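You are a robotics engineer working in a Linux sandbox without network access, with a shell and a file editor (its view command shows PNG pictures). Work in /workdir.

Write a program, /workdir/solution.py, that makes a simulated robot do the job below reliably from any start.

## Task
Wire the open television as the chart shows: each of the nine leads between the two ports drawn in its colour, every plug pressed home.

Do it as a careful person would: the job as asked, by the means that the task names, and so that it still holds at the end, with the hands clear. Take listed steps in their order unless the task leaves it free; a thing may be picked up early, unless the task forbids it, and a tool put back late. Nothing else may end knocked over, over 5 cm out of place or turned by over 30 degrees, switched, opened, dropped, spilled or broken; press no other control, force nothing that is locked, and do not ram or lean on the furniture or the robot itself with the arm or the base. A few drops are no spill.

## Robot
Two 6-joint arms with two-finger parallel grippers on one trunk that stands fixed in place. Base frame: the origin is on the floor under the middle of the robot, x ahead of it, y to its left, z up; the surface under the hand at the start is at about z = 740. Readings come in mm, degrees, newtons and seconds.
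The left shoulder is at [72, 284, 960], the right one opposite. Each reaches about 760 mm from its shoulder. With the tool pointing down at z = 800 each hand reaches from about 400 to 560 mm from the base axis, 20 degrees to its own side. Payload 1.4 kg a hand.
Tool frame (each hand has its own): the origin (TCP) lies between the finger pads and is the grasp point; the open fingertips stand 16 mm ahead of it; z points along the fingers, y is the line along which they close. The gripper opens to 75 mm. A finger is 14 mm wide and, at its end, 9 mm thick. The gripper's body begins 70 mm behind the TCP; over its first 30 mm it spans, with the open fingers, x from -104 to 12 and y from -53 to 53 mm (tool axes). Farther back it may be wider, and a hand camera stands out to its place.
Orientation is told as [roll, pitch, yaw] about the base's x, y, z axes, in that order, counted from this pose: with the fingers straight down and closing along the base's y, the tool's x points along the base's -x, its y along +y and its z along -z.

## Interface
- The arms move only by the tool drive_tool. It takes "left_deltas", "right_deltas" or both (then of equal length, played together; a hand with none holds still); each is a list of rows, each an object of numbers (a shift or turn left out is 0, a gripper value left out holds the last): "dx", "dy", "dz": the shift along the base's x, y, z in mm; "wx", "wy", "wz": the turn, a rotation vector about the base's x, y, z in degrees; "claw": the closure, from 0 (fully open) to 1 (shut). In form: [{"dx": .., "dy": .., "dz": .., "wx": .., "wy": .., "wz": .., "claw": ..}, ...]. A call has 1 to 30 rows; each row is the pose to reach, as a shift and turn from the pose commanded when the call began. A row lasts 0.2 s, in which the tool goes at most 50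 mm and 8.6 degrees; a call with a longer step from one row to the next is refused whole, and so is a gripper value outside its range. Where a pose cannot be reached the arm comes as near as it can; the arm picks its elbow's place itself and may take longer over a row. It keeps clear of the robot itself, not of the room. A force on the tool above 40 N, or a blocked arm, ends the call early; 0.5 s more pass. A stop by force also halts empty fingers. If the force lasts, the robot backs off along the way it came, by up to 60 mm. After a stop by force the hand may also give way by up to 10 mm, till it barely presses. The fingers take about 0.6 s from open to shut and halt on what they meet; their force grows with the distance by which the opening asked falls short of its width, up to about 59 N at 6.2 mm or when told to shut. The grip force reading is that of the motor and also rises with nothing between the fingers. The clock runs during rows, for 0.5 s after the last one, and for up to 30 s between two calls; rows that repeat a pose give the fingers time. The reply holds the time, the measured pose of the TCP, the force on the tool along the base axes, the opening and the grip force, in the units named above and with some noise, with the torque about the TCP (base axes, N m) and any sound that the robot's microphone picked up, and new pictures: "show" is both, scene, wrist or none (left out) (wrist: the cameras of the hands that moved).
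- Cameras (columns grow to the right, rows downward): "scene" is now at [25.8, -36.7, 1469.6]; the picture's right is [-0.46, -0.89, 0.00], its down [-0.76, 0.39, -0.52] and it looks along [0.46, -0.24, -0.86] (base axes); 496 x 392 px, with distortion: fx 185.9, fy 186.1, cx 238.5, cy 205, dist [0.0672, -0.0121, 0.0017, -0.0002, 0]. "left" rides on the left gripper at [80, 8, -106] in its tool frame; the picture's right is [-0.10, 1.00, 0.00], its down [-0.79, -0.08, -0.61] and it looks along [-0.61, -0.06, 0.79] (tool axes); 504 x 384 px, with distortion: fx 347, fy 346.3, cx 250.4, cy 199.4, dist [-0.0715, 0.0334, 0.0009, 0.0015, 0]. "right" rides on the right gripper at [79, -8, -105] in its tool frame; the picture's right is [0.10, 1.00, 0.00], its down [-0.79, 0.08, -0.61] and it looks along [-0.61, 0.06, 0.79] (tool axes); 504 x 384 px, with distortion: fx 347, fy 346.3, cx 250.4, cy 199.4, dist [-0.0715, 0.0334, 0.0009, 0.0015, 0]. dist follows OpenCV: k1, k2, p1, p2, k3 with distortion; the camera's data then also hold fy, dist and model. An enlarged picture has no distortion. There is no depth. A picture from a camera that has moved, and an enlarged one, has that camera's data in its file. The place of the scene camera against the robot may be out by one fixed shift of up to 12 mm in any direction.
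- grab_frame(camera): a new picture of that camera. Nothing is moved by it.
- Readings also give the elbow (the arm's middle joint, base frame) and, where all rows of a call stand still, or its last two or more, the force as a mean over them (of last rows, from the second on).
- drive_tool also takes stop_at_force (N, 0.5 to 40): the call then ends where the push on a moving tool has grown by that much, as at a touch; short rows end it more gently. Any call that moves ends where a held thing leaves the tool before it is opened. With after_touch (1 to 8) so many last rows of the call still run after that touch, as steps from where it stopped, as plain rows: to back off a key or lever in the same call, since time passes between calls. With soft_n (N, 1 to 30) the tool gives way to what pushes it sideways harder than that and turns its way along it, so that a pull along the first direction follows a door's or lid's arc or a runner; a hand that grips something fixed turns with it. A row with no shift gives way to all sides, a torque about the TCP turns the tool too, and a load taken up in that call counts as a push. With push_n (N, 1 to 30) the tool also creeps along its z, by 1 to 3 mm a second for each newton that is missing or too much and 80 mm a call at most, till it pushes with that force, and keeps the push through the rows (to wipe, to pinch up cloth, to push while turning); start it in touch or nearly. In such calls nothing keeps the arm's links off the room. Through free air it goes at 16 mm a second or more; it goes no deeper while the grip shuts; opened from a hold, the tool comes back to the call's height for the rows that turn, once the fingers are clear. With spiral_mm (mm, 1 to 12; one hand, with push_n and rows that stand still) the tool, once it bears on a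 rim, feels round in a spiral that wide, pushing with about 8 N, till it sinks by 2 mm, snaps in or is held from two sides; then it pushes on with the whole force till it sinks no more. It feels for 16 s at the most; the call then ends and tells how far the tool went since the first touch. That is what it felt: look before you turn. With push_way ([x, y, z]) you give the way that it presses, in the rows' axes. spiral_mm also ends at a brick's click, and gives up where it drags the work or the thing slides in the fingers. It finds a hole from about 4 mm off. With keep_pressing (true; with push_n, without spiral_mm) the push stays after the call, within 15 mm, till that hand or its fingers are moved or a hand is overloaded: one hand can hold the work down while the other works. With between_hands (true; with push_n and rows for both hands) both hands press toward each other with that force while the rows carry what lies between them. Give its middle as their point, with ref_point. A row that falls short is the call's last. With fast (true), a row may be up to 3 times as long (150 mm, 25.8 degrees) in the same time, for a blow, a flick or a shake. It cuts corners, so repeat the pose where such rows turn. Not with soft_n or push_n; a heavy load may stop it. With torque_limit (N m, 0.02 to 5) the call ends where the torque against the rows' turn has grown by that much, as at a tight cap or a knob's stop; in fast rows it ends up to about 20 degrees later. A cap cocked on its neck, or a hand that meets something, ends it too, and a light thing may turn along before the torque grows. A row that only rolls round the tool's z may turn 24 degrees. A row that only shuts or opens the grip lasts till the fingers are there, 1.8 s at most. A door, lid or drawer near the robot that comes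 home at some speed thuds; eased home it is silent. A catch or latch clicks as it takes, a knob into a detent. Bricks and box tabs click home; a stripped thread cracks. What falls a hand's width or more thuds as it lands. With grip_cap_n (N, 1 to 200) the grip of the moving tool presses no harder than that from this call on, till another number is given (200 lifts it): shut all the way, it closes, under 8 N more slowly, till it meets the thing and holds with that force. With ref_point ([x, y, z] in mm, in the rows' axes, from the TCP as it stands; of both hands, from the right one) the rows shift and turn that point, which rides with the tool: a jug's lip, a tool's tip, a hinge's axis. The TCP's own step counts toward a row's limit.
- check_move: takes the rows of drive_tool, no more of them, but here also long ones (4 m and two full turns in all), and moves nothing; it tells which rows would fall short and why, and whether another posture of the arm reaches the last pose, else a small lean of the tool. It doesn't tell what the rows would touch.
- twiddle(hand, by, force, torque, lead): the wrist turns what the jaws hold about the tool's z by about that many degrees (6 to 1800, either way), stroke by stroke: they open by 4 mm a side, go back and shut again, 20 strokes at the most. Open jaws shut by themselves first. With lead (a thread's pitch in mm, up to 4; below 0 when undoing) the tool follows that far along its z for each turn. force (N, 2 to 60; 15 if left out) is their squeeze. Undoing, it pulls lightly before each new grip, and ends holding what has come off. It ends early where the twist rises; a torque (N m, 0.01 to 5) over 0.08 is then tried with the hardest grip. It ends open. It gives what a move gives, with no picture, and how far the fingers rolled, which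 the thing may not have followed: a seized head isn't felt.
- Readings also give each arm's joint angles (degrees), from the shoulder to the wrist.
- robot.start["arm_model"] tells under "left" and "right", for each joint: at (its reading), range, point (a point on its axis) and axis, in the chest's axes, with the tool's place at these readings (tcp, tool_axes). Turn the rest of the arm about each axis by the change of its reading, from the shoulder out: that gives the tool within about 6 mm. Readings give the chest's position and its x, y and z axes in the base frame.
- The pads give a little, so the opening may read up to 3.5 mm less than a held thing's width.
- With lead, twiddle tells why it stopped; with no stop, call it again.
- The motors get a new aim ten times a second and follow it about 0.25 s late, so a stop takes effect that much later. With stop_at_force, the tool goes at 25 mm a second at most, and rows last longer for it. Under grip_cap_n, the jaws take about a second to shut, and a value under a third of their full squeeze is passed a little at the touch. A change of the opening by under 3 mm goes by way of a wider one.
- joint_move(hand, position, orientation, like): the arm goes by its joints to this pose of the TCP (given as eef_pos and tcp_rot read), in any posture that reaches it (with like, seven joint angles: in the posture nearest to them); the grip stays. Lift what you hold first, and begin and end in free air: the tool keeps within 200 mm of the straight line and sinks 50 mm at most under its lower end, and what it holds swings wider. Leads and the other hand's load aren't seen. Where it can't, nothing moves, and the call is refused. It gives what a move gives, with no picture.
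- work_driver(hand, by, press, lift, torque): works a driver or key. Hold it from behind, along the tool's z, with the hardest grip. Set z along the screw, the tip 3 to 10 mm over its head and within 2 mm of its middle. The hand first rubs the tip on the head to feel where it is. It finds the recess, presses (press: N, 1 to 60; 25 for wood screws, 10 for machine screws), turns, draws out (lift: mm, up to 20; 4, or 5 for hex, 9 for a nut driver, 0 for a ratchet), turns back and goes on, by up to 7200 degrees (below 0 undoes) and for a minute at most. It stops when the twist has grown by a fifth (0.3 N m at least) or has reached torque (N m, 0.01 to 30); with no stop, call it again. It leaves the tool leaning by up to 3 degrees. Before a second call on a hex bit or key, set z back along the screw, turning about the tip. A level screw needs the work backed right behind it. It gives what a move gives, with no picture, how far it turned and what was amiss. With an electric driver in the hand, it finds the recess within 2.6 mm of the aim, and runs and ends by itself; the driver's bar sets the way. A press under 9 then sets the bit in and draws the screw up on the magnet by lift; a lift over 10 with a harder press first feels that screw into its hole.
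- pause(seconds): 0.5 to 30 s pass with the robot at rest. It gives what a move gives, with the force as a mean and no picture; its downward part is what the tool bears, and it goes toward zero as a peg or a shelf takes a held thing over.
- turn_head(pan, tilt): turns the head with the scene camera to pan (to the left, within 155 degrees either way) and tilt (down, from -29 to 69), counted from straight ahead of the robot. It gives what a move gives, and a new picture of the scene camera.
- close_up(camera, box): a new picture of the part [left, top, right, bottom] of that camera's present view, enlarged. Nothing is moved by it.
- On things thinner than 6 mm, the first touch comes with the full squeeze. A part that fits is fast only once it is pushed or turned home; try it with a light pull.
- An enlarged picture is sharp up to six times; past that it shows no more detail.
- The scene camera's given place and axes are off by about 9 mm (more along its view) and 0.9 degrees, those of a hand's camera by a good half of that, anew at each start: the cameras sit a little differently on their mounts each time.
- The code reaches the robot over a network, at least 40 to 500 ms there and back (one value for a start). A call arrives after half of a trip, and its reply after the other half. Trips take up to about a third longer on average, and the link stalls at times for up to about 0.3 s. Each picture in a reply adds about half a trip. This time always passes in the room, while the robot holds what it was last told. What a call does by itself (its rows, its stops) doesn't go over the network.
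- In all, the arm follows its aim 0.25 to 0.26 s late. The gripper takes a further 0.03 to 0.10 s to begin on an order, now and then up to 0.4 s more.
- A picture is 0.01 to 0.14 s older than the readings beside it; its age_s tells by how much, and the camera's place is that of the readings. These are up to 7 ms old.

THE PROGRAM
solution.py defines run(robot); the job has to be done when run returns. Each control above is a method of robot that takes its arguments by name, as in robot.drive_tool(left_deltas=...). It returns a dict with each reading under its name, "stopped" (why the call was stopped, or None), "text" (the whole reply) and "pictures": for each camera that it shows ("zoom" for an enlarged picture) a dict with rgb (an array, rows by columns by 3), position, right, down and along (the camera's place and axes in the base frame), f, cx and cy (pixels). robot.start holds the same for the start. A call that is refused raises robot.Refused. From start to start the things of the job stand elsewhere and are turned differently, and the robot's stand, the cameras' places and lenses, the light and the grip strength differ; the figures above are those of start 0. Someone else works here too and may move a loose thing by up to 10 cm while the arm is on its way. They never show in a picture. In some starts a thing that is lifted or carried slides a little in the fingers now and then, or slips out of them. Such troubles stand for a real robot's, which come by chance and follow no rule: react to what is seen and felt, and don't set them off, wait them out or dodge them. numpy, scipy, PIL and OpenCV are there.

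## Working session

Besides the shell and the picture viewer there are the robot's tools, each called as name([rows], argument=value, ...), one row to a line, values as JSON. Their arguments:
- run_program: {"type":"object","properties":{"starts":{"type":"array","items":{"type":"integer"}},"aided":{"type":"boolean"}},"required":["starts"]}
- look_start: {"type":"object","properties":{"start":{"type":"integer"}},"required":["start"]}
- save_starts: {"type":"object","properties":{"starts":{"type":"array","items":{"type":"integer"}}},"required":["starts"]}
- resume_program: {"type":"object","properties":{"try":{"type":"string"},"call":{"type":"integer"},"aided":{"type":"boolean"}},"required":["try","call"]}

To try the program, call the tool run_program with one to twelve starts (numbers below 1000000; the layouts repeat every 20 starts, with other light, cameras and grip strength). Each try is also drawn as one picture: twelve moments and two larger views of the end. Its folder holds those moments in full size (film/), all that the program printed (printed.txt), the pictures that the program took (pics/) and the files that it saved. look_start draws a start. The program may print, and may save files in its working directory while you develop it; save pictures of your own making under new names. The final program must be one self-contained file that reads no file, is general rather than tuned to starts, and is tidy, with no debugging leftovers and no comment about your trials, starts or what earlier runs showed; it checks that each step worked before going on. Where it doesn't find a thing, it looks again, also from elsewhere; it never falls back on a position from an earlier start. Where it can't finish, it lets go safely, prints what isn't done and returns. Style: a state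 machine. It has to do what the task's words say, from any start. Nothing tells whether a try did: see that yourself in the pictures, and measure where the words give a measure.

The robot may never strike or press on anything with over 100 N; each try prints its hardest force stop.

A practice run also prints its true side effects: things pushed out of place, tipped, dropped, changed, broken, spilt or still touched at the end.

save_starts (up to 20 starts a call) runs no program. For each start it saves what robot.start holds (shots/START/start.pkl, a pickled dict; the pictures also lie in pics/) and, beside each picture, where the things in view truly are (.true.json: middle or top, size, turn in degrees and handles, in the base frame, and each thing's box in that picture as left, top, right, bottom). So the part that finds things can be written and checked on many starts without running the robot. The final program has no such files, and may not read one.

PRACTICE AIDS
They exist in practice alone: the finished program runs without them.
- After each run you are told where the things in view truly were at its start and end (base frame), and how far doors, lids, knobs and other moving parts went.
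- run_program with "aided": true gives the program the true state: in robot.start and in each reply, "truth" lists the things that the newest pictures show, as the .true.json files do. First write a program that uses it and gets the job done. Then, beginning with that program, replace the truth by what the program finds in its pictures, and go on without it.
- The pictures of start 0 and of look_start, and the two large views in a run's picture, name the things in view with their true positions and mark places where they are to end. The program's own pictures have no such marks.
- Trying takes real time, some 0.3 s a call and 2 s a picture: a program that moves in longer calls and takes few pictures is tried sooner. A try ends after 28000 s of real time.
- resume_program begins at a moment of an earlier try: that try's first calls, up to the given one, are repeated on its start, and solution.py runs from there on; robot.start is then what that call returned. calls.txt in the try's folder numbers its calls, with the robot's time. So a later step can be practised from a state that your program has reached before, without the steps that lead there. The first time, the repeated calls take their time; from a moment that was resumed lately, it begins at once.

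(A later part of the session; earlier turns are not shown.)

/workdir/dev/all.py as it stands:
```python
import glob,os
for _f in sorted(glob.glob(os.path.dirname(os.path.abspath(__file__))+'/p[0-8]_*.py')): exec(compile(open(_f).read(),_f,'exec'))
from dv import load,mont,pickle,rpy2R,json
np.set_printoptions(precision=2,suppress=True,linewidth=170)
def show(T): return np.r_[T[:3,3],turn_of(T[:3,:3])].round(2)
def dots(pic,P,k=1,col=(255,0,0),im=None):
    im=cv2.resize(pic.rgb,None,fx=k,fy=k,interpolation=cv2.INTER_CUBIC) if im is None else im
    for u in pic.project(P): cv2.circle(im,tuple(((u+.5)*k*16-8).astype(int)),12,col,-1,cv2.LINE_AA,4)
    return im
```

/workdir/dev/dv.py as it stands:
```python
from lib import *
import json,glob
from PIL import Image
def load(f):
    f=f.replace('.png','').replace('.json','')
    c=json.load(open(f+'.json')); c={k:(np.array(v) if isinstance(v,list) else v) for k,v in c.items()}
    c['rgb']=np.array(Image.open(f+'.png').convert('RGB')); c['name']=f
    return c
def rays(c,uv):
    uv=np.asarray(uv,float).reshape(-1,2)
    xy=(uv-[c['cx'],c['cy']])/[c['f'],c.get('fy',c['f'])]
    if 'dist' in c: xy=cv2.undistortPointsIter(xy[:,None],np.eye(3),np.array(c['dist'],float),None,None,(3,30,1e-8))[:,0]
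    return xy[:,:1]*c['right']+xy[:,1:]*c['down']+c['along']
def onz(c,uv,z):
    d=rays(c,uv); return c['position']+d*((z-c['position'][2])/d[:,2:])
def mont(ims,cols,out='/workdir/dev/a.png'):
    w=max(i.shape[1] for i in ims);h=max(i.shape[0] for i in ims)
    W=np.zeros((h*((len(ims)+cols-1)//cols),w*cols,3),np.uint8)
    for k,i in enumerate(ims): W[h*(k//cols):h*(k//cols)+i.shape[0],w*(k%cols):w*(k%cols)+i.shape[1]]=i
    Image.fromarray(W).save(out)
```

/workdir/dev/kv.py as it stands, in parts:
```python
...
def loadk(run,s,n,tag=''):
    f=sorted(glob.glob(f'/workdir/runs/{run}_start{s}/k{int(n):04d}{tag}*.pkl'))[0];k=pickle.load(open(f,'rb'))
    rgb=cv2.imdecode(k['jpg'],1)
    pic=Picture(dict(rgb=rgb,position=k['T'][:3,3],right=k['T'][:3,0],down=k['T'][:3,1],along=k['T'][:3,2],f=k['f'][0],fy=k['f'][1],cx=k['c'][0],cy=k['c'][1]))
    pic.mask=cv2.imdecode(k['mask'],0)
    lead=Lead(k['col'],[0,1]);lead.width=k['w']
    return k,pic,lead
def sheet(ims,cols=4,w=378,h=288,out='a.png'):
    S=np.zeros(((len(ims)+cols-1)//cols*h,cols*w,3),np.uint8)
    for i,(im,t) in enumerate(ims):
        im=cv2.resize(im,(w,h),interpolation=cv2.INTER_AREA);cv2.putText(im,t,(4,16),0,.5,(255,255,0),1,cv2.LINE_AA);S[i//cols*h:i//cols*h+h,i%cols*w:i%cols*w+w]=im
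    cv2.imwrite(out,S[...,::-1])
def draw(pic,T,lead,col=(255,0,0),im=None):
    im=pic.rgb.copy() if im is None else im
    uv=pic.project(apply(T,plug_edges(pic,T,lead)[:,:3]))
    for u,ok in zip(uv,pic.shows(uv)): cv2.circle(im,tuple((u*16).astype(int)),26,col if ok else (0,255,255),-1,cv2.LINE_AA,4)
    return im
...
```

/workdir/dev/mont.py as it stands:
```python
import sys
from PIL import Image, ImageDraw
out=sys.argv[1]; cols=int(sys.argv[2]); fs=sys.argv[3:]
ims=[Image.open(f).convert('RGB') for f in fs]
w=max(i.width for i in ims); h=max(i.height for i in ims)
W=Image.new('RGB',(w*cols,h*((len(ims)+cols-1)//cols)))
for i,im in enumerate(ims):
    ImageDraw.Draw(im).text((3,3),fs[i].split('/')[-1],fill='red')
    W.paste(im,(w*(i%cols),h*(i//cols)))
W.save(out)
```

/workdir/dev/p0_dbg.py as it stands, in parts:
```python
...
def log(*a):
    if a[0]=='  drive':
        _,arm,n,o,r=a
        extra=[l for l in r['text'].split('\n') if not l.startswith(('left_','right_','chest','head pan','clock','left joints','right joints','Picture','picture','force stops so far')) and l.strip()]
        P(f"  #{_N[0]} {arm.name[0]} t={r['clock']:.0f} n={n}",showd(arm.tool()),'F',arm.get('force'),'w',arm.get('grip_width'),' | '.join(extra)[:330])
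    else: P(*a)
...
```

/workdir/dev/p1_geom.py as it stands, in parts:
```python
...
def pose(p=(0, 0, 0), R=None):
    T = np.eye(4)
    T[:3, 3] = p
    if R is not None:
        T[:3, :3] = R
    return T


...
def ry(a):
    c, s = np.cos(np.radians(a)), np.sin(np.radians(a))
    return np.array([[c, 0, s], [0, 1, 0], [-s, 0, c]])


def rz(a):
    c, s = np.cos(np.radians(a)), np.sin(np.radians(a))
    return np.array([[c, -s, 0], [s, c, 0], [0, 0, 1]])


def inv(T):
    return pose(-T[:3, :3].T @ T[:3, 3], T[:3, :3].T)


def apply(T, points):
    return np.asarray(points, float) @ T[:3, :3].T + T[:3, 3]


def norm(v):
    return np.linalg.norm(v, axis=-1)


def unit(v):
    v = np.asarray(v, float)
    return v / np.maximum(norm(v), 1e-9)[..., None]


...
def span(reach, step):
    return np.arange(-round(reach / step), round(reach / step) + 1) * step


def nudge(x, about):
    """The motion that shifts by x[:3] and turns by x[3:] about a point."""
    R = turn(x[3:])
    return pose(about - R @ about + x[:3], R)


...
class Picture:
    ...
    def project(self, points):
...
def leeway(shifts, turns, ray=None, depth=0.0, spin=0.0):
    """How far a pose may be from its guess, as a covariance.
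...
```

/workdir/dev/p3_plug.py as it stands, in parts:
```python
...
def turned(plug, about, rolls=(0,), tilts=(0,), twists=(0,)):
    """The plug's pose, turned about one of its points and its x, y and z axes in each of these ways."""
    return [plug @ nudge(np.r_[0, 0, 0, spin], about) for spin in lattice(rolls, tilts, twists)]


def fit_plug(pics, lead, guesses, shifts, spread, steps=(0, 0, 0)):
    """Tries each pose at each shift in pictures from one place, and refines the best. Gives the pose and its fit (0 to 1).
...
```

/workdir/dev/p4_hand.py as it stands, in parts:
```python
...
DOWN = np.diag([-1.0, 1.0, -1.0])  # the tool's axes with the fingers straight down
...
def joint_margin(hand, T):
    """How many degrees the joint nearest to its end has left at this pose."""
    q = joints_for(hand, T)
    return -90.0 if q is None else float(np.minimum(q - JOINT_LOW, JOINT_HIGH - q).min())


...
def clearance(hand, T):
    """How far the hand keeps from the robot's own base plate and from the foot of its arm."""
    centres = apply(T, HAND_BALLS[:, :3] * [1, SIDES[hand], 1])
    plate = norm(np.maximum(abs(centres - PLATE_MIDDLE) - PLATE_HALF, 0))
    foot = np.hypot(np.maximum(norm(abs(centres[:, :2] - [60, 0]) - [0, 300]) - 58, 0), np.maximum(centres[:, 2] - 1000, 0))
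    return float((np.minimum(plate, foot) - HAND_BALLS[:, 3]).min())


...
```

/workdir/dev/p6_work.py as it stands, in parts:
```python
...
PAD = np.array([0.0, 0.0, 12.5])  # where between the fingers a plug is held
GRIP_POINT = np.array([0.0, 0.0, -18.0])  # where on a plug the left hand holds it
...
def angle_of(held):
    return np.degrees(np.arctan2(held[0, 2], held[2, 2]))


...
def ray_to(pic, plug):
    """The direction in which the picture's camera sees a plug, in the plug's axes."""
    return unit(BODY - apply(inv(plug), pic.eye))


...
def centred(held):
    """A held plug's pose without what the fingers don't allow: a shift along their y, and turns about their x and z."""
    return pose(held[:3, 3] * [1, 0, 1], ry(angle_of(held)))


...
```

View /workdir/dev/a.png

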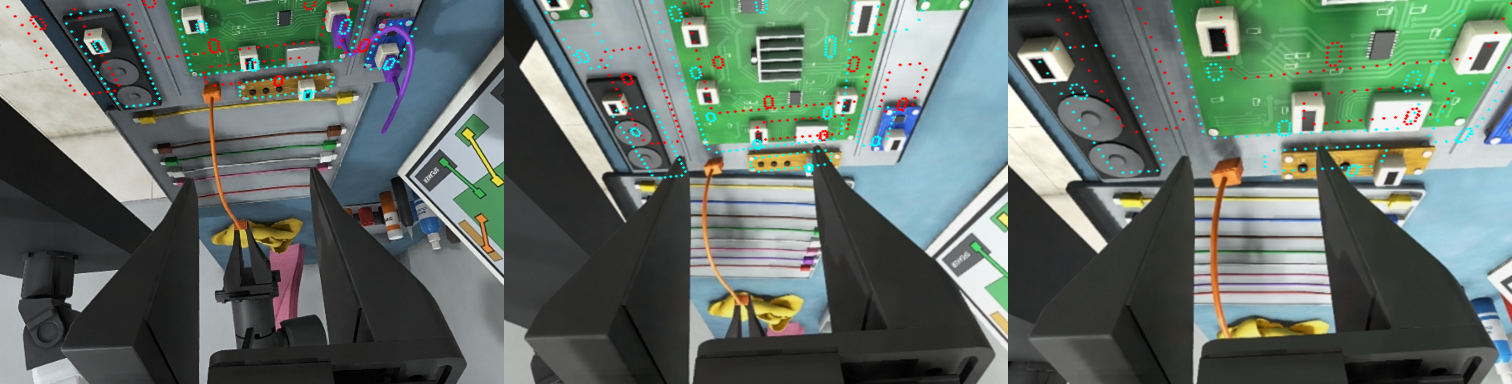

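```bash
cd /workdir/dev; sed -i 's/    f=sorted(glob.glob(f.*$/    f=[f for f in sorted(glob.glob(f"\/workdir\/runs\/{run}_start{s}\/k*{tag}*.pkl")) if int(f.split("\/k")[-1][:4])<=int(n)][-1];k=pickle.load(open(f,"rb"))/' kv.py; python kv.py 053 9:52 14:247 14:253 14:255 12:199 12:203 12:206 12:349 17:421 3:107 7:140 7:167; grep -E "found white|lying" ../runs/053_start9/log.txt | head -8 | cut -c1-220; ls ../runs/053_start9/pics | grep png | sed -n 1,40p | tr '\n' ' '
```

```text
found white 1.45 [array([   1. ,  -89.4, -482.1,  -39.5,   95. ]), array([   0. ,  -67.6, -731.5,  -39.5,  -85. ])]
found white 1.36 [array([   0.9,  -90.7, -482.2,  -39.5,   98. ]), array([   0. ,  -55.8, -730.2,  -39.5,  -82. ])]
found white 1.43 [array([   0.9,  -89.4, -479.1,  -39.5,   95. ]), array([   0. ,  -67.6, -728.5,  -39.5,  -85. ])]
found white 1.36 [array([   0.9,  -90.7, -480.7,  -39.5,   98. ]), array([   0. ,  -55.8, -728.7,  -39.5,  -82. ])]
found white 1.45 [array([   0.9,  -89.7, -482.1,  -39.5,   96. ]), array([   0. ,  -63.5, -731.1,  -39.5,  -84. ])]
found white 1.42 [array([   0.9,  -89.9, -481.1,  -39.5,   98. ]), array([   0. ,  -55. , -729. ,  -39.5,  -82. ])]
  lying 53 [ -94.  -447.6  -33.6] tilt 87.63 hd 81.11 moved None sh 0.31 true 90
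found white 1.42 [array([   0.9,  -89.9, -482.6,  -39.5,   98. ]), array([   0. ,  -55. , -730.5,  -39.5,  -82. ])]
000_left.png 000_right.png 000_scene.png 005_scene.png 006_scene.png 007_zoom.png 008_scene.png 009_zoom.png 012_right.png 014_right.png 032_scene.png 033_zoom.png 034_zoom.png 038_right.png 040_right.png 055_scene.png 056_zoom.png 057_zoom.png 059_scene.png 060_zoom.png 061_scene.png 062_zoom.png 064_right.png 067_zoom.png 068_zoom.png 072_scene.png 073_zoom.png 074_scene.png 075_zoom.png 077_right.png 080_zoom.png 081_zoom.png 085_scene.png 086_zoom.png 087_scene.png 088_zoom.png 090_right.png 093_zoom.png 094_zoom.png 098_scene.png Traceback (most recent call last):
  File "/workdir/dev/kv.py", line 24, in <module>
    s,n,*tag=a.split(':');k,pic,lead=loadk(sys.argv[1],s,n,*tag)
                                     ~~~~~^^^^^^^^^^^^^^^^^^^^^^
  File "/workdir/dev/kv.py", line 5, in loadk
    f=[f for f in sorted(glob.glob(f"/workdir/runs/{run}_start{s}/k*{tag}*.pkl")) if int(f.split("/k")[-1][:4])<=int(n)][-1];k=pickle.load(open(f,"rb"))
      ~~~~~~~~~~~~~~~~~~~~~~~~~~~~~~~~~~~~~~~~~~~~~~~~~~~~~~~~~~~~~~~~~~~~~~~~~~~~~~~~~~~~~~~~~~~~~~~~~~~~~~~~~~~~~~~~~~^^^^
IndexError: list index out of range
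```

View /workdir/dev/a.png

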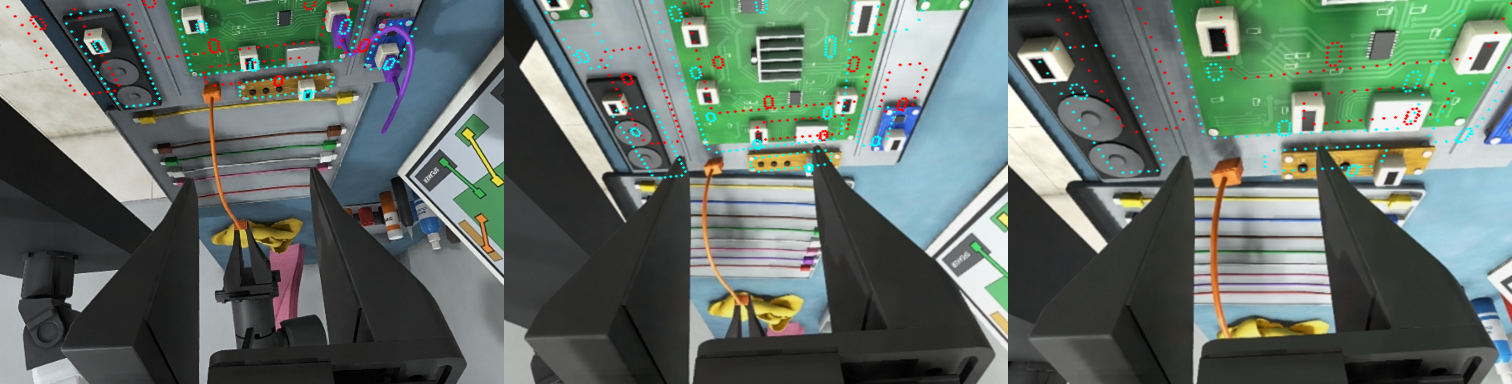

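```bash
cd /workdir/dev; sed -i 's/<=int(n)\]\[-1\]/<=int(n)+1][-1]/' kv.py; python kv.py 053 14:247 14:253 14:254 12:199 12:203 12:206 12:349 17:421 3:107 7:140 7:167 12:250 && python mont.py b.png 3 ../runs/053_start9/pics/009_zoom.png ../runs/053_start9/pics/056_zoom.png ../runs/053_start9/pics/062_zoom.png && echo ok
```

```text
ok
```

View /workdir/dev/a.png

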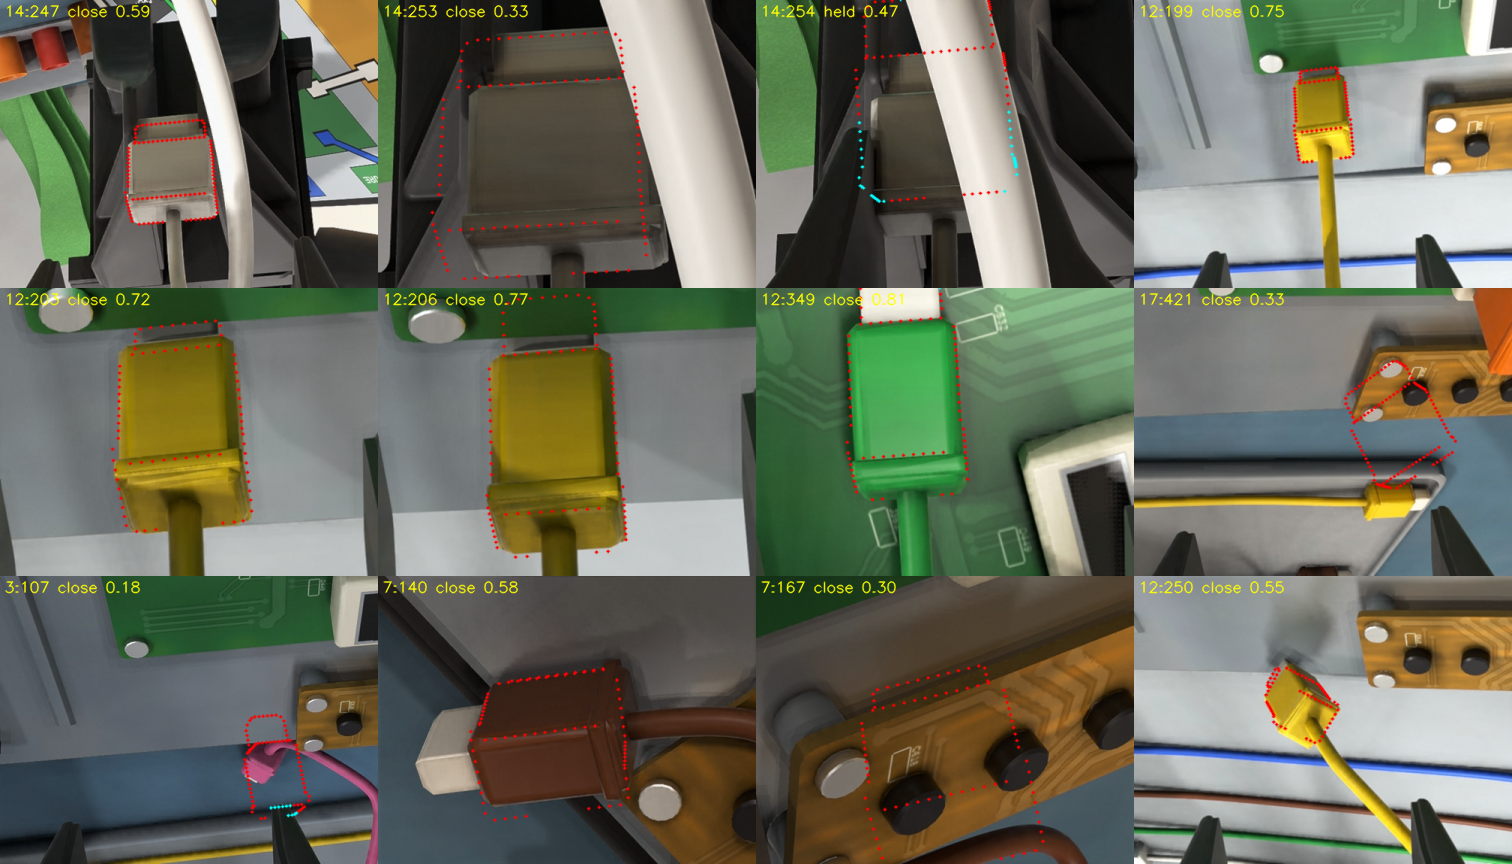

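View /workdir/dev/b.png

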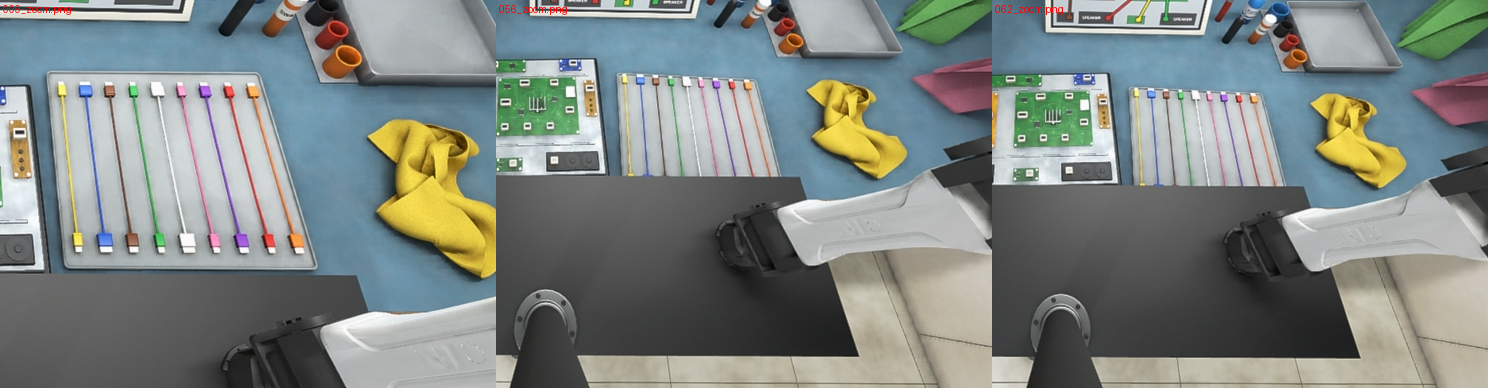

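```bash
cd /workdir/dev; cat > seg.sh <<'E'
#!/bin/bash
# seg.sh run start from to [all]
awk -v a=$3 -v b=$4 '/^  #/{n=substr($1,2)+0} n>=a&&n<=b' ../runs/$1_start$2/log.txt | { [ -n "$5" ] && cat || grep -v "^  #"; } | sed 's/true None//; s/\[ */[/g; s/ *\]/]/g;s/moved None //' | tr -s ' ' | cut -c1-${W:-140}; echo
E
chmod +x seg.sh; ./seg.sh 053 12 338 350; ./seg.sh 053 12 418 495; W=330 ./seg.sh 053 14 294 298 1; W=330 ./seg.sh 053 13 300 305 1
```

```text
sight left 0 [2.3 -1.2 -0.3 -0.4 0.6 0.2] 0.71
 close 342 [88.8 -42.9 -17.7] tilt 29.17 hd -100.36 moved [25.5 22.8 -5.7 3.6 -17.1 9.9] sh 0.55 true 69
 wrong -13.77
 close 345 [88.1 -37.3 -17.7] tilt 17.7 hd 83.73 moved [5.2 -1.7 -1.4 -0.3 33.3 3.] sh 0.61 true 67
 wrong 32.6
 close 348 [88.3 -13.6 -17.7] tilt 28.26 hd 77.91 moved [23. -5.1 -1.5 2.5 31.4 -1.6] sh 0.65 true 69
 wrong 42.72
 close 350 [86.8 -6.5 -17.7] tilt 48.33 hd 78.08 moved [5.9 -2.8 3.2 -0.2 20.1 0.5] sh 0.81 true 69
SETBACK take its plug is out of reach
STATE recover green 759.8

 close 419 [37.3 -122.3 102.2] tilt 24.44 hd -70.66 moved [-10.8 0.2 0.8 -0.7 0.1 0.6] sh 0.7 true 23
 close 421 [37.2 -121.1 102.4] tilt 24.76 hd -70.91 moved [1. 0.3 -0.7 0.1 -0.3 -0.2] sh 0.78 true 23
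 close 423 [37. -120.7 102.5] tilt 24.96 hd -70.58 moved [0.3 -0. -0.3 -0.1 -0.2 -0.4] sh 0.87 true 23
 close 426 [36.9 -120.5 102.5] tilt 25.09 hd -70.34 moved [0.3 -0.1 -0.1 -0.1 -0.1 -0.3] sh 0.86 true 23
 held 428 a 17.61 grip [0.8 0.1 11.5] moved [0.3 -0. 0.5] sh 0.72 tilt 25.22 true 23
STATE carry_on green 899.6
STATE insert green 911.0
sight left 20 [0.5 -0.8 0.8 0.3 0.1 0.2] 0.79
sight left 0 [-0.1 0.1 0.2 -0.1 0. -0.1] 0.75
 held 438 a 17.28 grip [0.8 0.1 11.6] moved [-0.2 -0. 0.1] sh 0.68 tilt 0.42 true 2
 held 440 a 17.18 grip [0.8 0.1 11.6] moved [-0. 0. -0.] sh 0.67 tilt 0.27 true 2
 slot 440 [0.1 0.2 0.1] sh 1.0
 land [-0. -0.7 0.6]
 land [-0.3 0.8 0.]
 land [-0.6 0.1 -0.2]
 press 3 -2.99 2
 press 14.0 -5.41 2
 press 2 -2.9 2
 MISS touched -2.99 now [-1.7 0.4 -2.9]
 miss 449 [68.3 6.4 -2.9] tilt 0.57 hd 140.35 sh 0 true 3
 held 451 a 20.29 grip [1.8 0.4 8.6] moved [0.7 0.3 -0.4] sh 0.73 tilt 4.23 true 3
 held 453 a 20.31 grip [1.9 0.1 8.7] moved [0.1 -0.4 0.1] sh 0.53 tilt 0.26 true 1
 slot 453 [0.3 0.1 0.3] sh 1.0
 land [-1.9 -0.5 0.8]
 land [-1.8 0.1 1.]
 land [1.8 -0.6 0.9]
 press 3 -0.9 2
 press 14.0 -3.11 2
 press 2 -0.4 2
 MISS touched -0.9 now [1.4 -1. -0.4]
 miss 462 [71.4 5. -0.4] tilt 0.1 hd -131.21 sh 0 true 1
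 held 464 a 20.48 grip [1.8 0.1 8.6] moved [-0. -0. -0.1] sh 0.61 tilt 0.7 true 1
 held 467 a 20.48 grip [2. 0.1 8.7] moved [0.1 0. 0.1] sh 0.6 tilt 0.07 true 1
 slot 467 [-0. 0.2 -0.] sh 0.69
 land [1.4 -0.7 1.1]
 land [0.8 -0.3 1.]
 press 3 -0.75 2
 press 14.0 -2.96 2
 press 2 -0.53 2
 MISS touched -0.75 now [0.9 -0.5 -0.5]
 miss 474 [70.9 5.5 -0.5] tilt 0.21 hd -71.42 sh 0 true 1
 held 476 a 20.26 grip [1.7 0.1 8.7] moved [-0.1 -0. -0.2] sh 0.58 tilt 0.27 true 1
 held 478 a 20.27 grip [1.9 0.1 8.8] moved [0.1 0. 0.1] sh 0.53 tilt 0.07 true 1
 slot 478 [-0.2 -0.2 -0.2] sh 0.69
 land [0.6 -0.7 0.8]
 land [-0.2 -0.3 1.]
 press 3 -0.62 2
 press 14.0 -3.15 2
 press 2 -0.25 2
 MISS touched -0.62 now [0.5 -1.1 -0.3]
 miss 485 [70.5 4.9 -0.3] tilt 0.18 hd 66.61 sh 0 true 1
 held 487 a 21.73 grip [1.6 0.1 9.2] moved [0.4 0. -0.1] sh 0.61 tilt 1.83 true 1
 held 490 a 21.73 grip [1.6 0.1 9.2] moved [0. -0. -0.] sh 0.66 tilt 0.02 true 2
 slot 490 [-0. -0.3 0.] sh 0.69
 land [-0.4 0.2 1.]
 press 3 -1.72 2

 #295 l t=643 n=1 [92.6 105. 12.5 -3.3 -60.7 -2.6] F [0. -0.8 -1.1] w 0.0 
SETBACK retake the fingers missed its plug
STATE recover white 643.2
 #297 l t=644 n=1 [92. 105.2 11.4 -3.2 -60.5 -2.8] F [-0.3 -0.4 -0.3] w 16.9 
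 #298 l t=646 n=9 [74.3 106.6 20.9 -3.4 -60.5 -2.7] F [1.2 0.4 -2.3] w 16.9 left hand out of reach, approached as far as the arm can: row 2 (row 2: the arm would meet the robot's body; short by 3.0 mm and 0.0 degrees)
SETBACK recover a pose was out of reach
STATE recover white 645.6

 #300 l t=646 n=15 [109.7 93.5 6. 18.4 -56.2 15.1] F [0.3 0.7 -1.] w 39.6 stops so far: 1, the hardest at 43 N
 close 301 [133.2 101.5 -11.] tilt 55.09 hd 20.07 moved [-3.9 -3.3 -0.6 5.7 -15.1 1.4] sh 0.32 true 66
 #302 l t=648 n=1 [103.3 82.9 6.6 17.1 -55.3 12.4] F [-2.7 -1.9 0.5] w 0.1 stops so far: 2, the hardest at 43 N | stopped in row 1 (left hand): the force on the tool passed its limit at 40 N (the readings are from after the stop); the commanded pose is now the measured one
SETBACK retake a move was stopped (stopped in row 1 (left hand): the force on the tool passed its limit at 40 N (the readings are from after the stop); the commanded pose is now the measured one)
STATE recover white 648.5
 #304 l t=650 n=1 [105.2 87.2 6.5 17.5 -55.1 13.] F [-1. 1.2 -0.1] w 17.2 stops so far: 2, the hardest at 43 N
 #305 l t=650 n=9 [101.7 88.9 7.2 18. -54.8 13.] F [-0.1 0. -1.2] w 17.2 left hand out of reach, approached as far as the arm can: row 1 (row 1: the arm would meet the robot's body; short by 6.0 mm and 0.0 degrees) | stops so far: 2, the hardest at 43 N
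SETBACK recover a pose was out of reach
STATE recover white 650.5
```

```bash
cd /workdir/dev; cat > w1.py <<'E'
import glob,pickle,sys,numpy as np
from kv import *
ims=[]
for run in sys.argv[1:]:
  for d in sorted(glob.glob(f'/workdir/runs/{run}_start*')):
    o=[]
    for f in sorted(glob.glob(d+'/k*held.pkl')):
        k=pickle.load(open(f,'rb'))
        if k['col']!='white' or k['mount'][1,3]<0: continue
        W=k['tool']@k['P'];t=k['truth']
        o.append(f"{k['n']}:a{angle_of(k['P']):.0f},s{k['share']:.2f}"+(f",e{np.degrees(np.arccos(-W[2,2]))-t[2]:.0f}" if t and t[2] is not None else ''))
    if o: print(d.split('/')[-1],' '.join(o[:22]))
E
python w1.py 052 053
```

```text
052_start60 521:a18,s0.64,e1 528:a22,s0.71,e3 530:a22,s0.33,e-4 568:a23,s0.75,e1 578:a23,s0.70,e-0 581:a24,s0.78,e-1
052_start63 373:a5,s0.59,e11 380:a19,s0.67,e3 383:a19,s0.78,e-3 405:a24,s0.72,e1 415:a26,s0.56,e1 417:a26,s0.49,e-2
052_start64 304:a18,s0.56,e3 311:a25,s0.73,e3 313:a25,s0.58,e-4 320:a23,s0.65,e-2 322:a23,s0.71,e-2 343:a27,s0.70,e4 353:a13,s0.29,e11 356:a27,s0.32,e-2 368:a7,s0.00,e-21 371:a27,s0.21,e-41 379:a13,s0.25,e-34 381:a27,s0.18,e-48 389:a24,s0.19,e-45 391:a27,s0.15,e-48 400:a39,s0.41,e-35 403:a39,s0.00,e-60
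052_start65 343:a13,s0.59,e1 350:a16,s0.66,e2 353:a16,s0.71,e-3 365:a14,s0.58,e-2 368:a14,s0.55,e-2 391:a21,s0.86,e1 401:a22,s0.68,e-1 403:a22,s0.74,e-1
052_start67 362:a20,s0.63,e0 369:a25,s0.77,e4 372:a25,s0.66,e-5 380:a23,s0.83,e-3 383:a23,s0.68,e-4 391:a21,s0.63,e-2 394:a21,s0.51,e-2 402:a23,s0.78,e1 404:a23,s0.68,e-4 429:a34,s0.62,e2 439:a33,s0.72,e1 441:a33,s0.78,e-2 448:a34,s0.80,e-1 461:a34,s0.58,e2 494:a23,s0.72,e-5 504:a23,s0.66,e-5 506:a23,s0.74,e-5 514:a21,s0.70,e-4 516:a21,s0.87,e-3
052_start69 360:a1,s0.61,e12 367:a16,s0.45,e3 370:a16,s0.34,e-3 378:a17,s0.67,e-1 381:a17,s0.42,e-2 393:a15,s0.46,e-2 396:a15,s0.48,e-2 403:a18,s0.59,e3 406:a18,s0.62,e-5 430:a13,s0.84,e2 440:a15,s0.74,e1 442:a15,s0.68,e-2
052_start71 398:a17,s0.72,e1 405:a20,s0.64,e2 407:a20,s0.52,e-2 429:a24,s0.94,e4 439:a28,s0.62,e-0 442:a29,s0.66,e-4
052_start77 481:a18,s0.68,e-0 488:a36,s0.49,e18 491:a37,s0.23,e-19 525:a32,s0.74,e-7 535:a28,s0.65,e-4 537:a28,s0.46,e-4 545:a32,s0.69,e2 548:a32,s0.51,e-8 556:a27,s0.68,e-4 558:a27,s0.79,e-3 566:a24,s0.64,e-0 568:a24,s0.48,e0 580:a24,s0.80,e-0 583:a24,s0.74,e-1 594:a26,s0.63,e2 597:a26,s0.75,e-2 604:a26,s0.79,e-2 606:a26,s0.75,e-2 613:a26,s0.74,e-1 616:a25,s0.69,e-1 662:a26,s0.50,e-4 672:a24,s0.72,e-2
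052_start78 349:a19,s0.82,e1 356:a21,s0.78,e2 359:a21,s0.67,e-3 382:a26,s0.63,e7 392:a29,s0.61,e-5 395:a29,s0.46,e-5 406:a37,s0.22,e-12 507:a6,s0.67,e0 517:a8,s0.53,e0 520:a8,s0.55,e-1 528:a13,s0.64,e-0 531:a13,s0.57,e-3
052_start79 351:a30,s0.54,e-1 358:a34,s0.67,e0 361:a34,s0.67,e-1 382:a24,s0.85,e0 392:a26,s0.60,e1 395:a26,s0.66,e-2
053_start13 206:a27,s0.43,e-3 213:a25,s0.62,e-1 215:a25,s0.64,e-2 222:a23,s0.85,e-0 224:a23,s0.83,e-1 245:a21,s0.89,e2 255:a23,s0.66,e1 257:a23,s0.76,e-2
053_start14 221:a7,s0.65,e6 228:a13,s0.75,e-0 230:a13,s0.88,e-1 255:a48,s0.47,e-18 264:a43,s0.53,e-14
053_start7 275:a15,s0.59,e1 282:a17,s0.71,e2 285:a17,s0.73,e-2 307:a21,s0.66,e6 317:a25,s0.69,e-1 319:a25,s0.67,e-1 326:a23,s0.78,e1 329:a23,s0.71,e-3
```

```bash
cd /workdir/dev; cat > w2.py <<'E'
from kv import *
ims=[]
for a in sys.argv[1:]:
    run,s,n=a.split(':');k,pic,lead=loadk(run,s,n,'held')
    ims.append((draw(pic,k['P'],lead),f"{a} {k['share']:.2f} a{angle_of(k['P']):.0f}"))
sheet(ims)
E
python w2.py 052:64:343 052:64:353 052:64:356 052:64:371 052:77:481 052:77:488 052:78:382 052:78:395 053:14:264 052:69:360 052:69:370 052:63:373
```

```text
(no output)
```

View /workdir/dev/a.png

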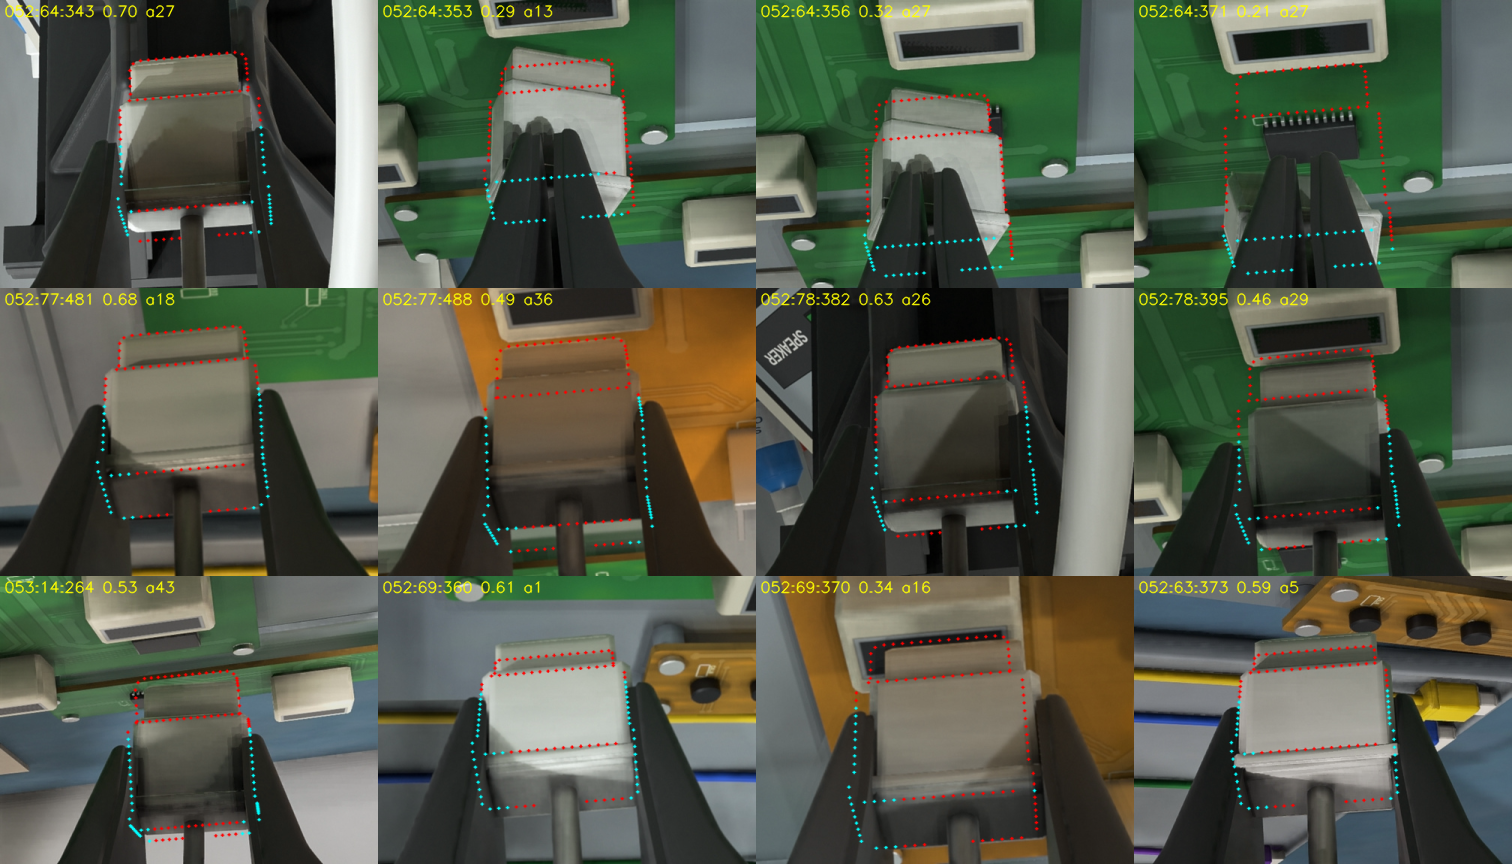

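```bash
cd /workdir/dev; cat > w3.py <<'E'
from kv import *
import all as A,time
var=sys.argv[1];WH=sys.argv[2]=='w'
_pe=A.plug_edges
def pe(pic,T,lead,gap=1.0):
    e=_pe(pic,T,lead,gap)
    if lead.colour=='white' and 'f' in var: e[:,9:12]=0
    return e
A.plug_edges=pe
if 'c' in var: A.coloured=lambda *a:1.0
rng=np.random.default_rng(1);res={}
fs=[f for run in('052','053') for f in sorted(glob.glob(f'/workdir/runs/{run}_start*/k*held.pkl'))]
if not WH: fs=fs[::12]
t0=time.time()
for f in fs:
    k=pickle.load(open(f,'rb'))
    if (k['col']=='white')!=WH or k['mount'][1,3]<0 or abs(k['opening']-k['w']+1.4)>1.5: continue
    run,s=f.split('/')[-2].split('_start');k,pic,lead=loadk(run,s,k['n']-1,'held');out=[]
    for i in range(3):
        g=centred(k['guess'] if k['share']<.55 and angle_of(k['guess'])<35 else k['P']);g=g@nudge(np.array([rng.uniform(-1.5,1.5),0,0,0,rng.uniform(-6,6),0]),GRIP_POINT)
        ray=ray_to(pic,g);across=g[:3,:3]@unit(np.cross(ray,[0,1,0]))
        by,sy=(0.5,0.4) if 'y' in var else (1.5,1)
        shifts=np.array([a*across+[0,b,0] for a in span(3,.25) for b in span(by,.5)])
        T,share=A.fit_plug([pic],lead,turned(g,apply(inv(g),PAD),tilts=span(4,4)),shifts,leeway((2,sy,2),(.7,3,.7),ray,.7))
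        sc=pic.f[0]/norm(T[:3,3]-pic.eye);W=k['tool']@T;t=k['truth']
        out.append([*(pic.project(T[:3,3])/sc*0+ (pic.project(T[:3,3])-pic.project(k['P'][:3,3]))/sc),angle_of(T),share,np.degrees(np.arccos(-W[2,2]))-t[2] if t and t[2] is not None else np.nan,T[1,3]])
    res[f"{run}:{s}:{k['n']}"]=np.array(out)
pickle.dump(res,open(f'w3_{var}_{sys.argv[2]}.pkl','wb'))
R=np.array(list(res.values()));sp=np.ptp(R[:,:,:3],axis=1)
print(var,len(R),round(time.time()-t0),'spread u,v,a mean',sp.mean(0),'bad',(sp[:,:2].max(1)>.6).sum(),(sp[:,2]>5).sum(),'share',np.percentile(R[...,3],[5,25,50]),'tilt err',np.nanpercentile(abs(R[...,4]),[50,90,97]),'y',np.percentile(R[...,5],[2,50,98]))
E
(python w3.py 0 w; python w3.py yc w;python w3.py 0 o) & (python w3.py fy w; python w3.py fyc w; python w3.py y o); wait
```

```text
fy 125 59 spread u,v,a mean [0.17 0.41 2.82] bad 30 25 share [0.49 0.67 0.74] tilt err [1.37 4.71 9.55] y [-0.9  -0.02  0.55]
0 125 62 spread u,v,a mean [0.16 0.45 2.57] bad 31 24 share [0.45 0.62 0.7 ] tilt err [ 1.72  5.54 10.65] y [-1.5  -0.03  0.98]
fyc 125 68 spread u,v,a mean [0.17 0.41 2.81] bad 30 25 share [0.52 0.68 0.75] tilt err [1.36 4.71 9.55] y [-0.9  -0.02  0.55]
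yc 125 68 spread u,v,a mean [0.16 0.56 2.92] bad 34 28 share [0.45 0.61 0.69] tilt err [ 1.7   5.5  10.65] y [-0.92 -0.03  0.72]
y 63 33 spread u,v,a mean [0.14 0.27 2.32] bad 8 7 share [0.49 0.62 0.74] tilt err [1.47 5.06 9.85] y [-0.34  0.07  0.62]
0 63 34 spread u,v,a mean [0.21 0.23 2.22] bad 11 7 share [0.5  0.62 0.74] tilt err [1.51 4.43 9.39] y [-0.85  0.02  0.77]
```

```bash
cd /workdir/dev; W=200 ./seg.sh 052 64 340 353 1 | grep "#"; cat ed.py
```

```text
 #340 l t=752 n=12 [159.5 115.1 104.9 -30.9 -54.3 -53.3] F [0.4 -1. -1.2] w 39.5 
 #342 l t=754 n=1 [159.7 115.6 104.6 -30.7 -54.3 -53.2] F [1.1 -0.9 0.2] w 16.7 
 #344 r t=755 n=1 [181.3 78.3 89.4 31.5 55.4 -53.5] F [-1.6 0.8 0.4] w 39.4 
 #345 r t=758 n=9 [221. 13.2 158.7 46.3 45.7 -42.7] F [1.3 0.8 -0.2] w 39.4 
 #346 r t=763 n=20 [-139.2 -556. 218.1 -1.5 3.1 -0.5] F [0. -2.2 2.] w 39.4 
 #347 l t=766 n=13 [120.5 97.9 55.9 0.3 -27.3 0.1] F [0.3 0.2 1.] w 1.8 
 #349 l t=769 n=11 [117.9 95.9 45.7 -0.1 -26.9 -0.] F [-0.8 -0.9 -1.] w 1.8 
 #351 l t=773 n=11 [119. 96.4 38.2 -0. -27. -0.1] F [-0.7 0.1 -1.2] w 1.8 
def sub(f,a,b,n=1):
    s=open(f).read();assert s.count(a)>=1,(f,a[:60]);assert n==0 or s.count(a)==n,(f,a[:60],s.count(a));open(f,'w').write(s.replace(a,b))
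def between(f,a,b,new):
    s=open(f).read();i=s.index(a);j=s.index(b,i+1) if b else len(s);open(f,'w').write(s[:i]+new+s[j:])
```

```bash
cd /workdir/dev; cat > r1.py <<'E'
from all import *
def rng_(h,p,lean,off=(0,0,0)):
    ok=[y for y in range(-180,180,5) if min(joint_margin(h,T:=pose(p,rz(y)@ry(lean)@DOWN)@pose(-np.array(off,float)))-4,(clearance(h,T)-10)/2)>0]
    return f"{ok[0]}..{ok[-1]}({len(ok)*5})" if ok else '-'
for p in [(300,-100),(350,-100),(400,-100),(350,-30),(400,-30),(330,40),(400,40),(330,-170)]:
    print(p,'R',[(z,l,rng_('right',[*p,z],l)) for z in(900,940) for l in(54,70,80,90)])
    print('   L',[(z,l,rng_('left',[*p,z],l)) for z in(1100,1140) for l in(-50,-70,-90,-110)])
E
python r1.py | tr -d "'"
```

```text
(300, -100) R [(900, 54, -90..145(85)), (900, 70, -90..155(65)), (900, 80, -85..165(50)), (900, 90, -), (940, 54, -90..170(90)), (940, 70, -90..170(70)), (940, 80, -85..165(40)), (940, 90, -)]
   L [(1100, -50, -115..-5(115)), (1100, -70, -125..5(135)), (1100, -90, -120..0(125)), (1100, -110, -90..-30(65)), (1140, -50, -100..-15(90)), (1140, -70, -120..0(125)), (1140, -90, -120..0(125)), (1140, -110, -100..-20(85))]
(350, -100) R [(900, 54, -95..165(100)), (900, 70, -90..160(65)), (900, 80, -85..155(40)), (900, 90, -), (940, 54, -95..165(85)), (940, 70, -90..160(60)), (940, 80, -85..155(30)), (940, 90, -)]
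   L [(1100, -50, -105..-5(105)), (1100, -70, -115..10(130)), (1100, -90, -115..10(130)), (1100, -110, -90..-20(75)), (1140, -50, -90..-20(75)), (1140, -70, -115..5(125)), (1140, -90, -115..10(130)), (1140, -110, -100..-10(95))]
(400, -100) R [(900, 54, -95..155(80)), (900, 70, -90..150(50)), (900, 80, -85..150(35)), (900, 90, -), (940, 54, -95..155(70)), (940, 70, -90..150(45)), (940, 80, -85..150(25)), (940, 90, -)]
   L [(1100, -50, -90..-10(85)), (1100, -70, -110..10(125)), (1100, -90, -115..15(135)), (1100, -110, -90..-10(85)), (1140, -50, -65..-30(40)), (1140, -70, -105..5(115)), (1140, -90, -115..15(135)), (1140, -110, -95..0(100))]
(350, -30) R [(900, 54, -80..170(75)), (900, 70, -80..165(55)), (900, 80, -75..160(30)), (900, 90, -), (940, 54, -80..170(70)), (940, 70, -80..165(50)), (940, 80, -75..160(30)), (940, 90, -)]
   L [(1100, -50, -105..10(120)), (1100, -70, -115..15(135)), (1100, -90, -110..10(125)), (1100, -110, -75..-20(60)), (1140, -50, -95..0(100)), (1140, -70, -110..15(130)), (1140, -90, -110..10(125)), (1140, -110, -85..-10(80))]
(400, -30) R [(900, 54, -85..160(65)), (900, 70, -80..160(45)), (900, 80, -75..155(25)), (900, 90, -), (940, 54, -85..160(60)), (940, 70, -80..160(45)), (940, 80, -75..155(25)), (940, 90, -)]
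   L [(1100, -50, -95..10(110)), (1100, -70, -110..20(135)), (1100, -90, -105..15(125)), (1100, -110, -75..-15(65)), (1140, -50, -85..-5(85)), (1140, -70, -105..15(125)), (1140, -90, -105..15(125)), (1140, -110, -85..-5(85))]
(330, 40) R [(900, 54, -70..175(65)), (900, 70, -70..170(45)), (900, 80, -65..165(25)), (900, 90, -), (940, 54, -70..175(60)), (940, 70, -70..170(45)), (940, 80, -65..165(25)), (940, 90, -)]
   L [(1100, -50, -105..15(125)), (1100, -70, -105..20(130)), (1100, -90, -100..10(115)), (1100, -110, -70..-20(55)), (1140, -50, -95..10(110)), (1140, -70, -105..15(125)), (1140, -90, -100..10(115)), (1140, -110, -80..-10(75))]
(400, 40) R [(900, 54, -75..165(50)), (900, 70, -70..160(30)), (900, 80, -70..160(30)), (900, 90, -), (940, 54, -75..165(50)), (940, 70, -70..160(30)), (940, 80, -70..160(20)), (940, 90, -)]
   L [(1100, -50, -95..20(120)), (1100, -70, -100..25(130)), (1100, -90, -95..20(120)), (1100, -110, -65..-10(60)), (1140, -50, -85..10(100)), (1140, -70, -100..25(130)), (1140, -90, -95..20(120)), (1140, -110, -75..0(80))]
(330, -170) R [(900, 54, -110..160(120)), (900, 70, -105..155(80)), (900, 80, -100..150(50)), (900, 90, -), (940, 54, -110..160(100)), (940, 70, -105..155(70)), (940, 80, -100..150(40)), (940, 90, -)]
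   L [(1100, -50, -90..-30(65)), (1100, -70, -115..-5(115)), (1100, -90, -125..5(135)), (1100, -110, -105..-20(90)), (1140, -50, -), (1140, -70, -110..-10(105)), (1140, -90, -125..5(135)), (1140, -110, -110..-10(105))]
```

```bash
cd /workdir/dev; ./seg.sh 053 2 398 450; ./seg.sh 053 4 434 470;  grep -A1 -E "^  close" ../runs/053_start2/log.txt | tail -12 | grep "#" | cut -c1-120; python kv.py 053 2:406 2:411 2:414 2:430 2:440 2:447 4:443 4:450 && echo ok
```

```text
STATE give red 851.8
 held 401 a 10.99 grip [0.7 -0.1 11.5] moved [-0.3 -0. 0.1] sh 0.93 tilt 5.3 
meeting [-90. -25. 0. 0. 120. 95. 7.]
sight right 20 [-0.3 1.4 2.7 -0.1 0. 0.1] 0.88
 close 407 [58.1 -75.6 221.5] tilt 25.0 hd -96.32 moved [5.7 -2.3 1.6 2.5 0.2 1.] sh 0.58 
 close 409 [58.8 -74.5 222.1] tilt 25.12 hd -103.85 moved [0.8 0.6 -1. 3.2 0.3 1.5] sh 0.46 
 close 412 [59.1 -74.6 221.7] tilt 25.08 hd -99.09 moved [0. 0.3 0.4 -2. -0.3 -0.8] sh 0.54 
 close 415 [58.7 -73.5 222.3] tilt 25.09 hd -99.02 moved [0.8 -0.4 -1. -0. -0. 0.1] sh 0.54 
SETBACK give the fingers missed its tongue
STATE recover red 892.9
STATE give red 892.9
 held 419 a 10.25 grip [0.8 0. 11.7] moved [-0.1 0. 0.2] sh 0.9 tilt 25.91 
meeting [-90. -25. 0. 0. 100. 95. 7.]
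sight right 20 [-0.6 0.9 -0.3 0.3 0.1 0.2] 0.9
 close 426 [59.3 -63.7 213.6] tilt 25.61 hd -87.43 moved [4.9 -1. 9.5 -1.2 -0.1 -0.5] sh 0.42 
 close 429 [59.7 -61.3 216.3] tilt 25.49 hd -89.35 moved [1. 0.5 -3.4 0.8 0.1 0.2] sh 0.34 
 close 432 [61.6 -60.5 215.2] tilt 25.93 hd -82.91 moved [2.1 2.3 -2.7 -2. -0.2 -1.] sh 0.25 
SETBACK give its plug isn't where it should be
STATE recover red 924.2
STATE give red 924.2
 held 435 a 10.44 grip [0.9 0.2 11.7] moved [0.1 0.1 -0.] sh 0.86 tilt 25.12 
meeting [-90. -25. 0. 0. 120. 95. 7.]
sight right 20 [1.3 -1.4 0.2 -0.4 -0.1 -0.4] 0.9
 close 441 [56.6 -62.6 217.9] tilt 24.57 hd -93.42 moved [14.1 -2.3 0.6 1.4 0.1 0.5] sh 0.58 
 close 444 [56.9 -66.6 216.3] tilt 24.67 hd -100.04 moved [-3. 0.4 3.1 2.8 0.2 1.3] sh 0.56 
 close 446 [56.3 -65.6 217.5] tilt 24.8 hd -96.85 moved [0.4 -0.7 -1.4 -1.3 -0.3 -0.6] sh 0.43 
 close 448 [57. -67. 217.3] tilt 24.86 hd -100.43 moved [-1.2 0.8 0.7 1.5 0.1 0.8] sh 0.46 
SETBACK give the fingers missed its tongue
STATE recover red 954.6
STATE give_up red 954.6

 close 435 [167.6 58.4 -6.8] tilt 0.46 hd -176.82 moved [-0.2 0.1 -0.2 0. 0.1 0.] sh 0.68 true 0
STATE give blue 913.0
 held 439 a 16.94 grip [-0.5 0.1 12.7] moved [-0.5 0. -0.6] sh 0.83 tilt 10.06 true 10
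meeting [-90. -25. 0. 0. 120. 95. 7.]
sight right 20 [4.7 -4.8 2.7 -0.1 0.2 -0.6] 0.82
 close 445 [54.2 -71.2 219.9] tilt 25.08 hd -91.03 moved [10.8 -6.2 0.8 0.2 0. 0.] sh 0.67 true 24
 close 447 [55.6 -69.6 219.7] tilt 24.96 hd -89.59 moved [1.5 1.4 -0.5 -0.6 0.1 -0.4] sh 0.58 true 24
 close 449 [55.7 -69.3 219.5] tilt 25.17 hd -87.2 moved [0.4 0.1 0. -1. -0.2 -0.7] sh 0.56 true 24
 close 451 [55.1 -69.2 219.5] tilt 25.09 hd -91.35 moved [0.1 -0.7 0. 1.8 0.1 1.] sh 0.56 true 24
SETBACK give the fingers missed its tongue
STATE recover blue 946.6
STATE give blue 946.6
 held 455 a 18.41 grip [-0.5 0.1 12.4] moved [0.6 0. -0.2] sh 0.84 tilt 23.25 true 23
meeting [-90. -25. 0. 0. 100. 95. 7.]
sight right 20 [-1.4 0.9 -0.3 0.2 -0.2 0.5] 0.88
 close 460 [53.5 -57.8 221.3] tilt 25.37 hd -88.04 moved [4.7 -5.7 -1.1 -1.2 -0.2 -0.5] sh 0.63 true 25
 close 462 [53.9 -57.4 224.1] tilt 25.25 hd -88.32 moved [-0.8 0.5 -2.7 0.1 0.1 0.] sh 0.62 true 25
 close 464 [54.5 -57.1 225.] tilt 25.08 hd -88.73 moved [-0.1 0.6 -0.9 0.2 0.2 -0.1] sh 0.55 true 25
 close 466 [54.1 -57. 226.] tilt 24.8 hd -87.94 moved [-0.3 -0.4 -1. -0.3 0.3 -0.3] sh 0.53 true 25
STATE resume blue 971.8

  #442 r t=944 n=13 [ 57.3 -91.  231.2  50.6  51.6 -80.5] F [-0.2  0.4  0.5] w 33.0 
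  #445 r t=950 n=11 [ 57.1 -83.4 221.9  50.7  52.4 -83.6] F [-0.2  0.8 -0.1] w 33.0 
  #447 r t=953 n=12 [ 55.5 -74.2 220.   50.3  52.1 -82.3] F [-0.8  0.  -0.4] w 33.0 
  #449 r t=955 n=1 [ 55.5 -74.2 219.9  50.3  52.1 -82.3] F [0.3 0.2 0.2] w 1.5 
ok
```

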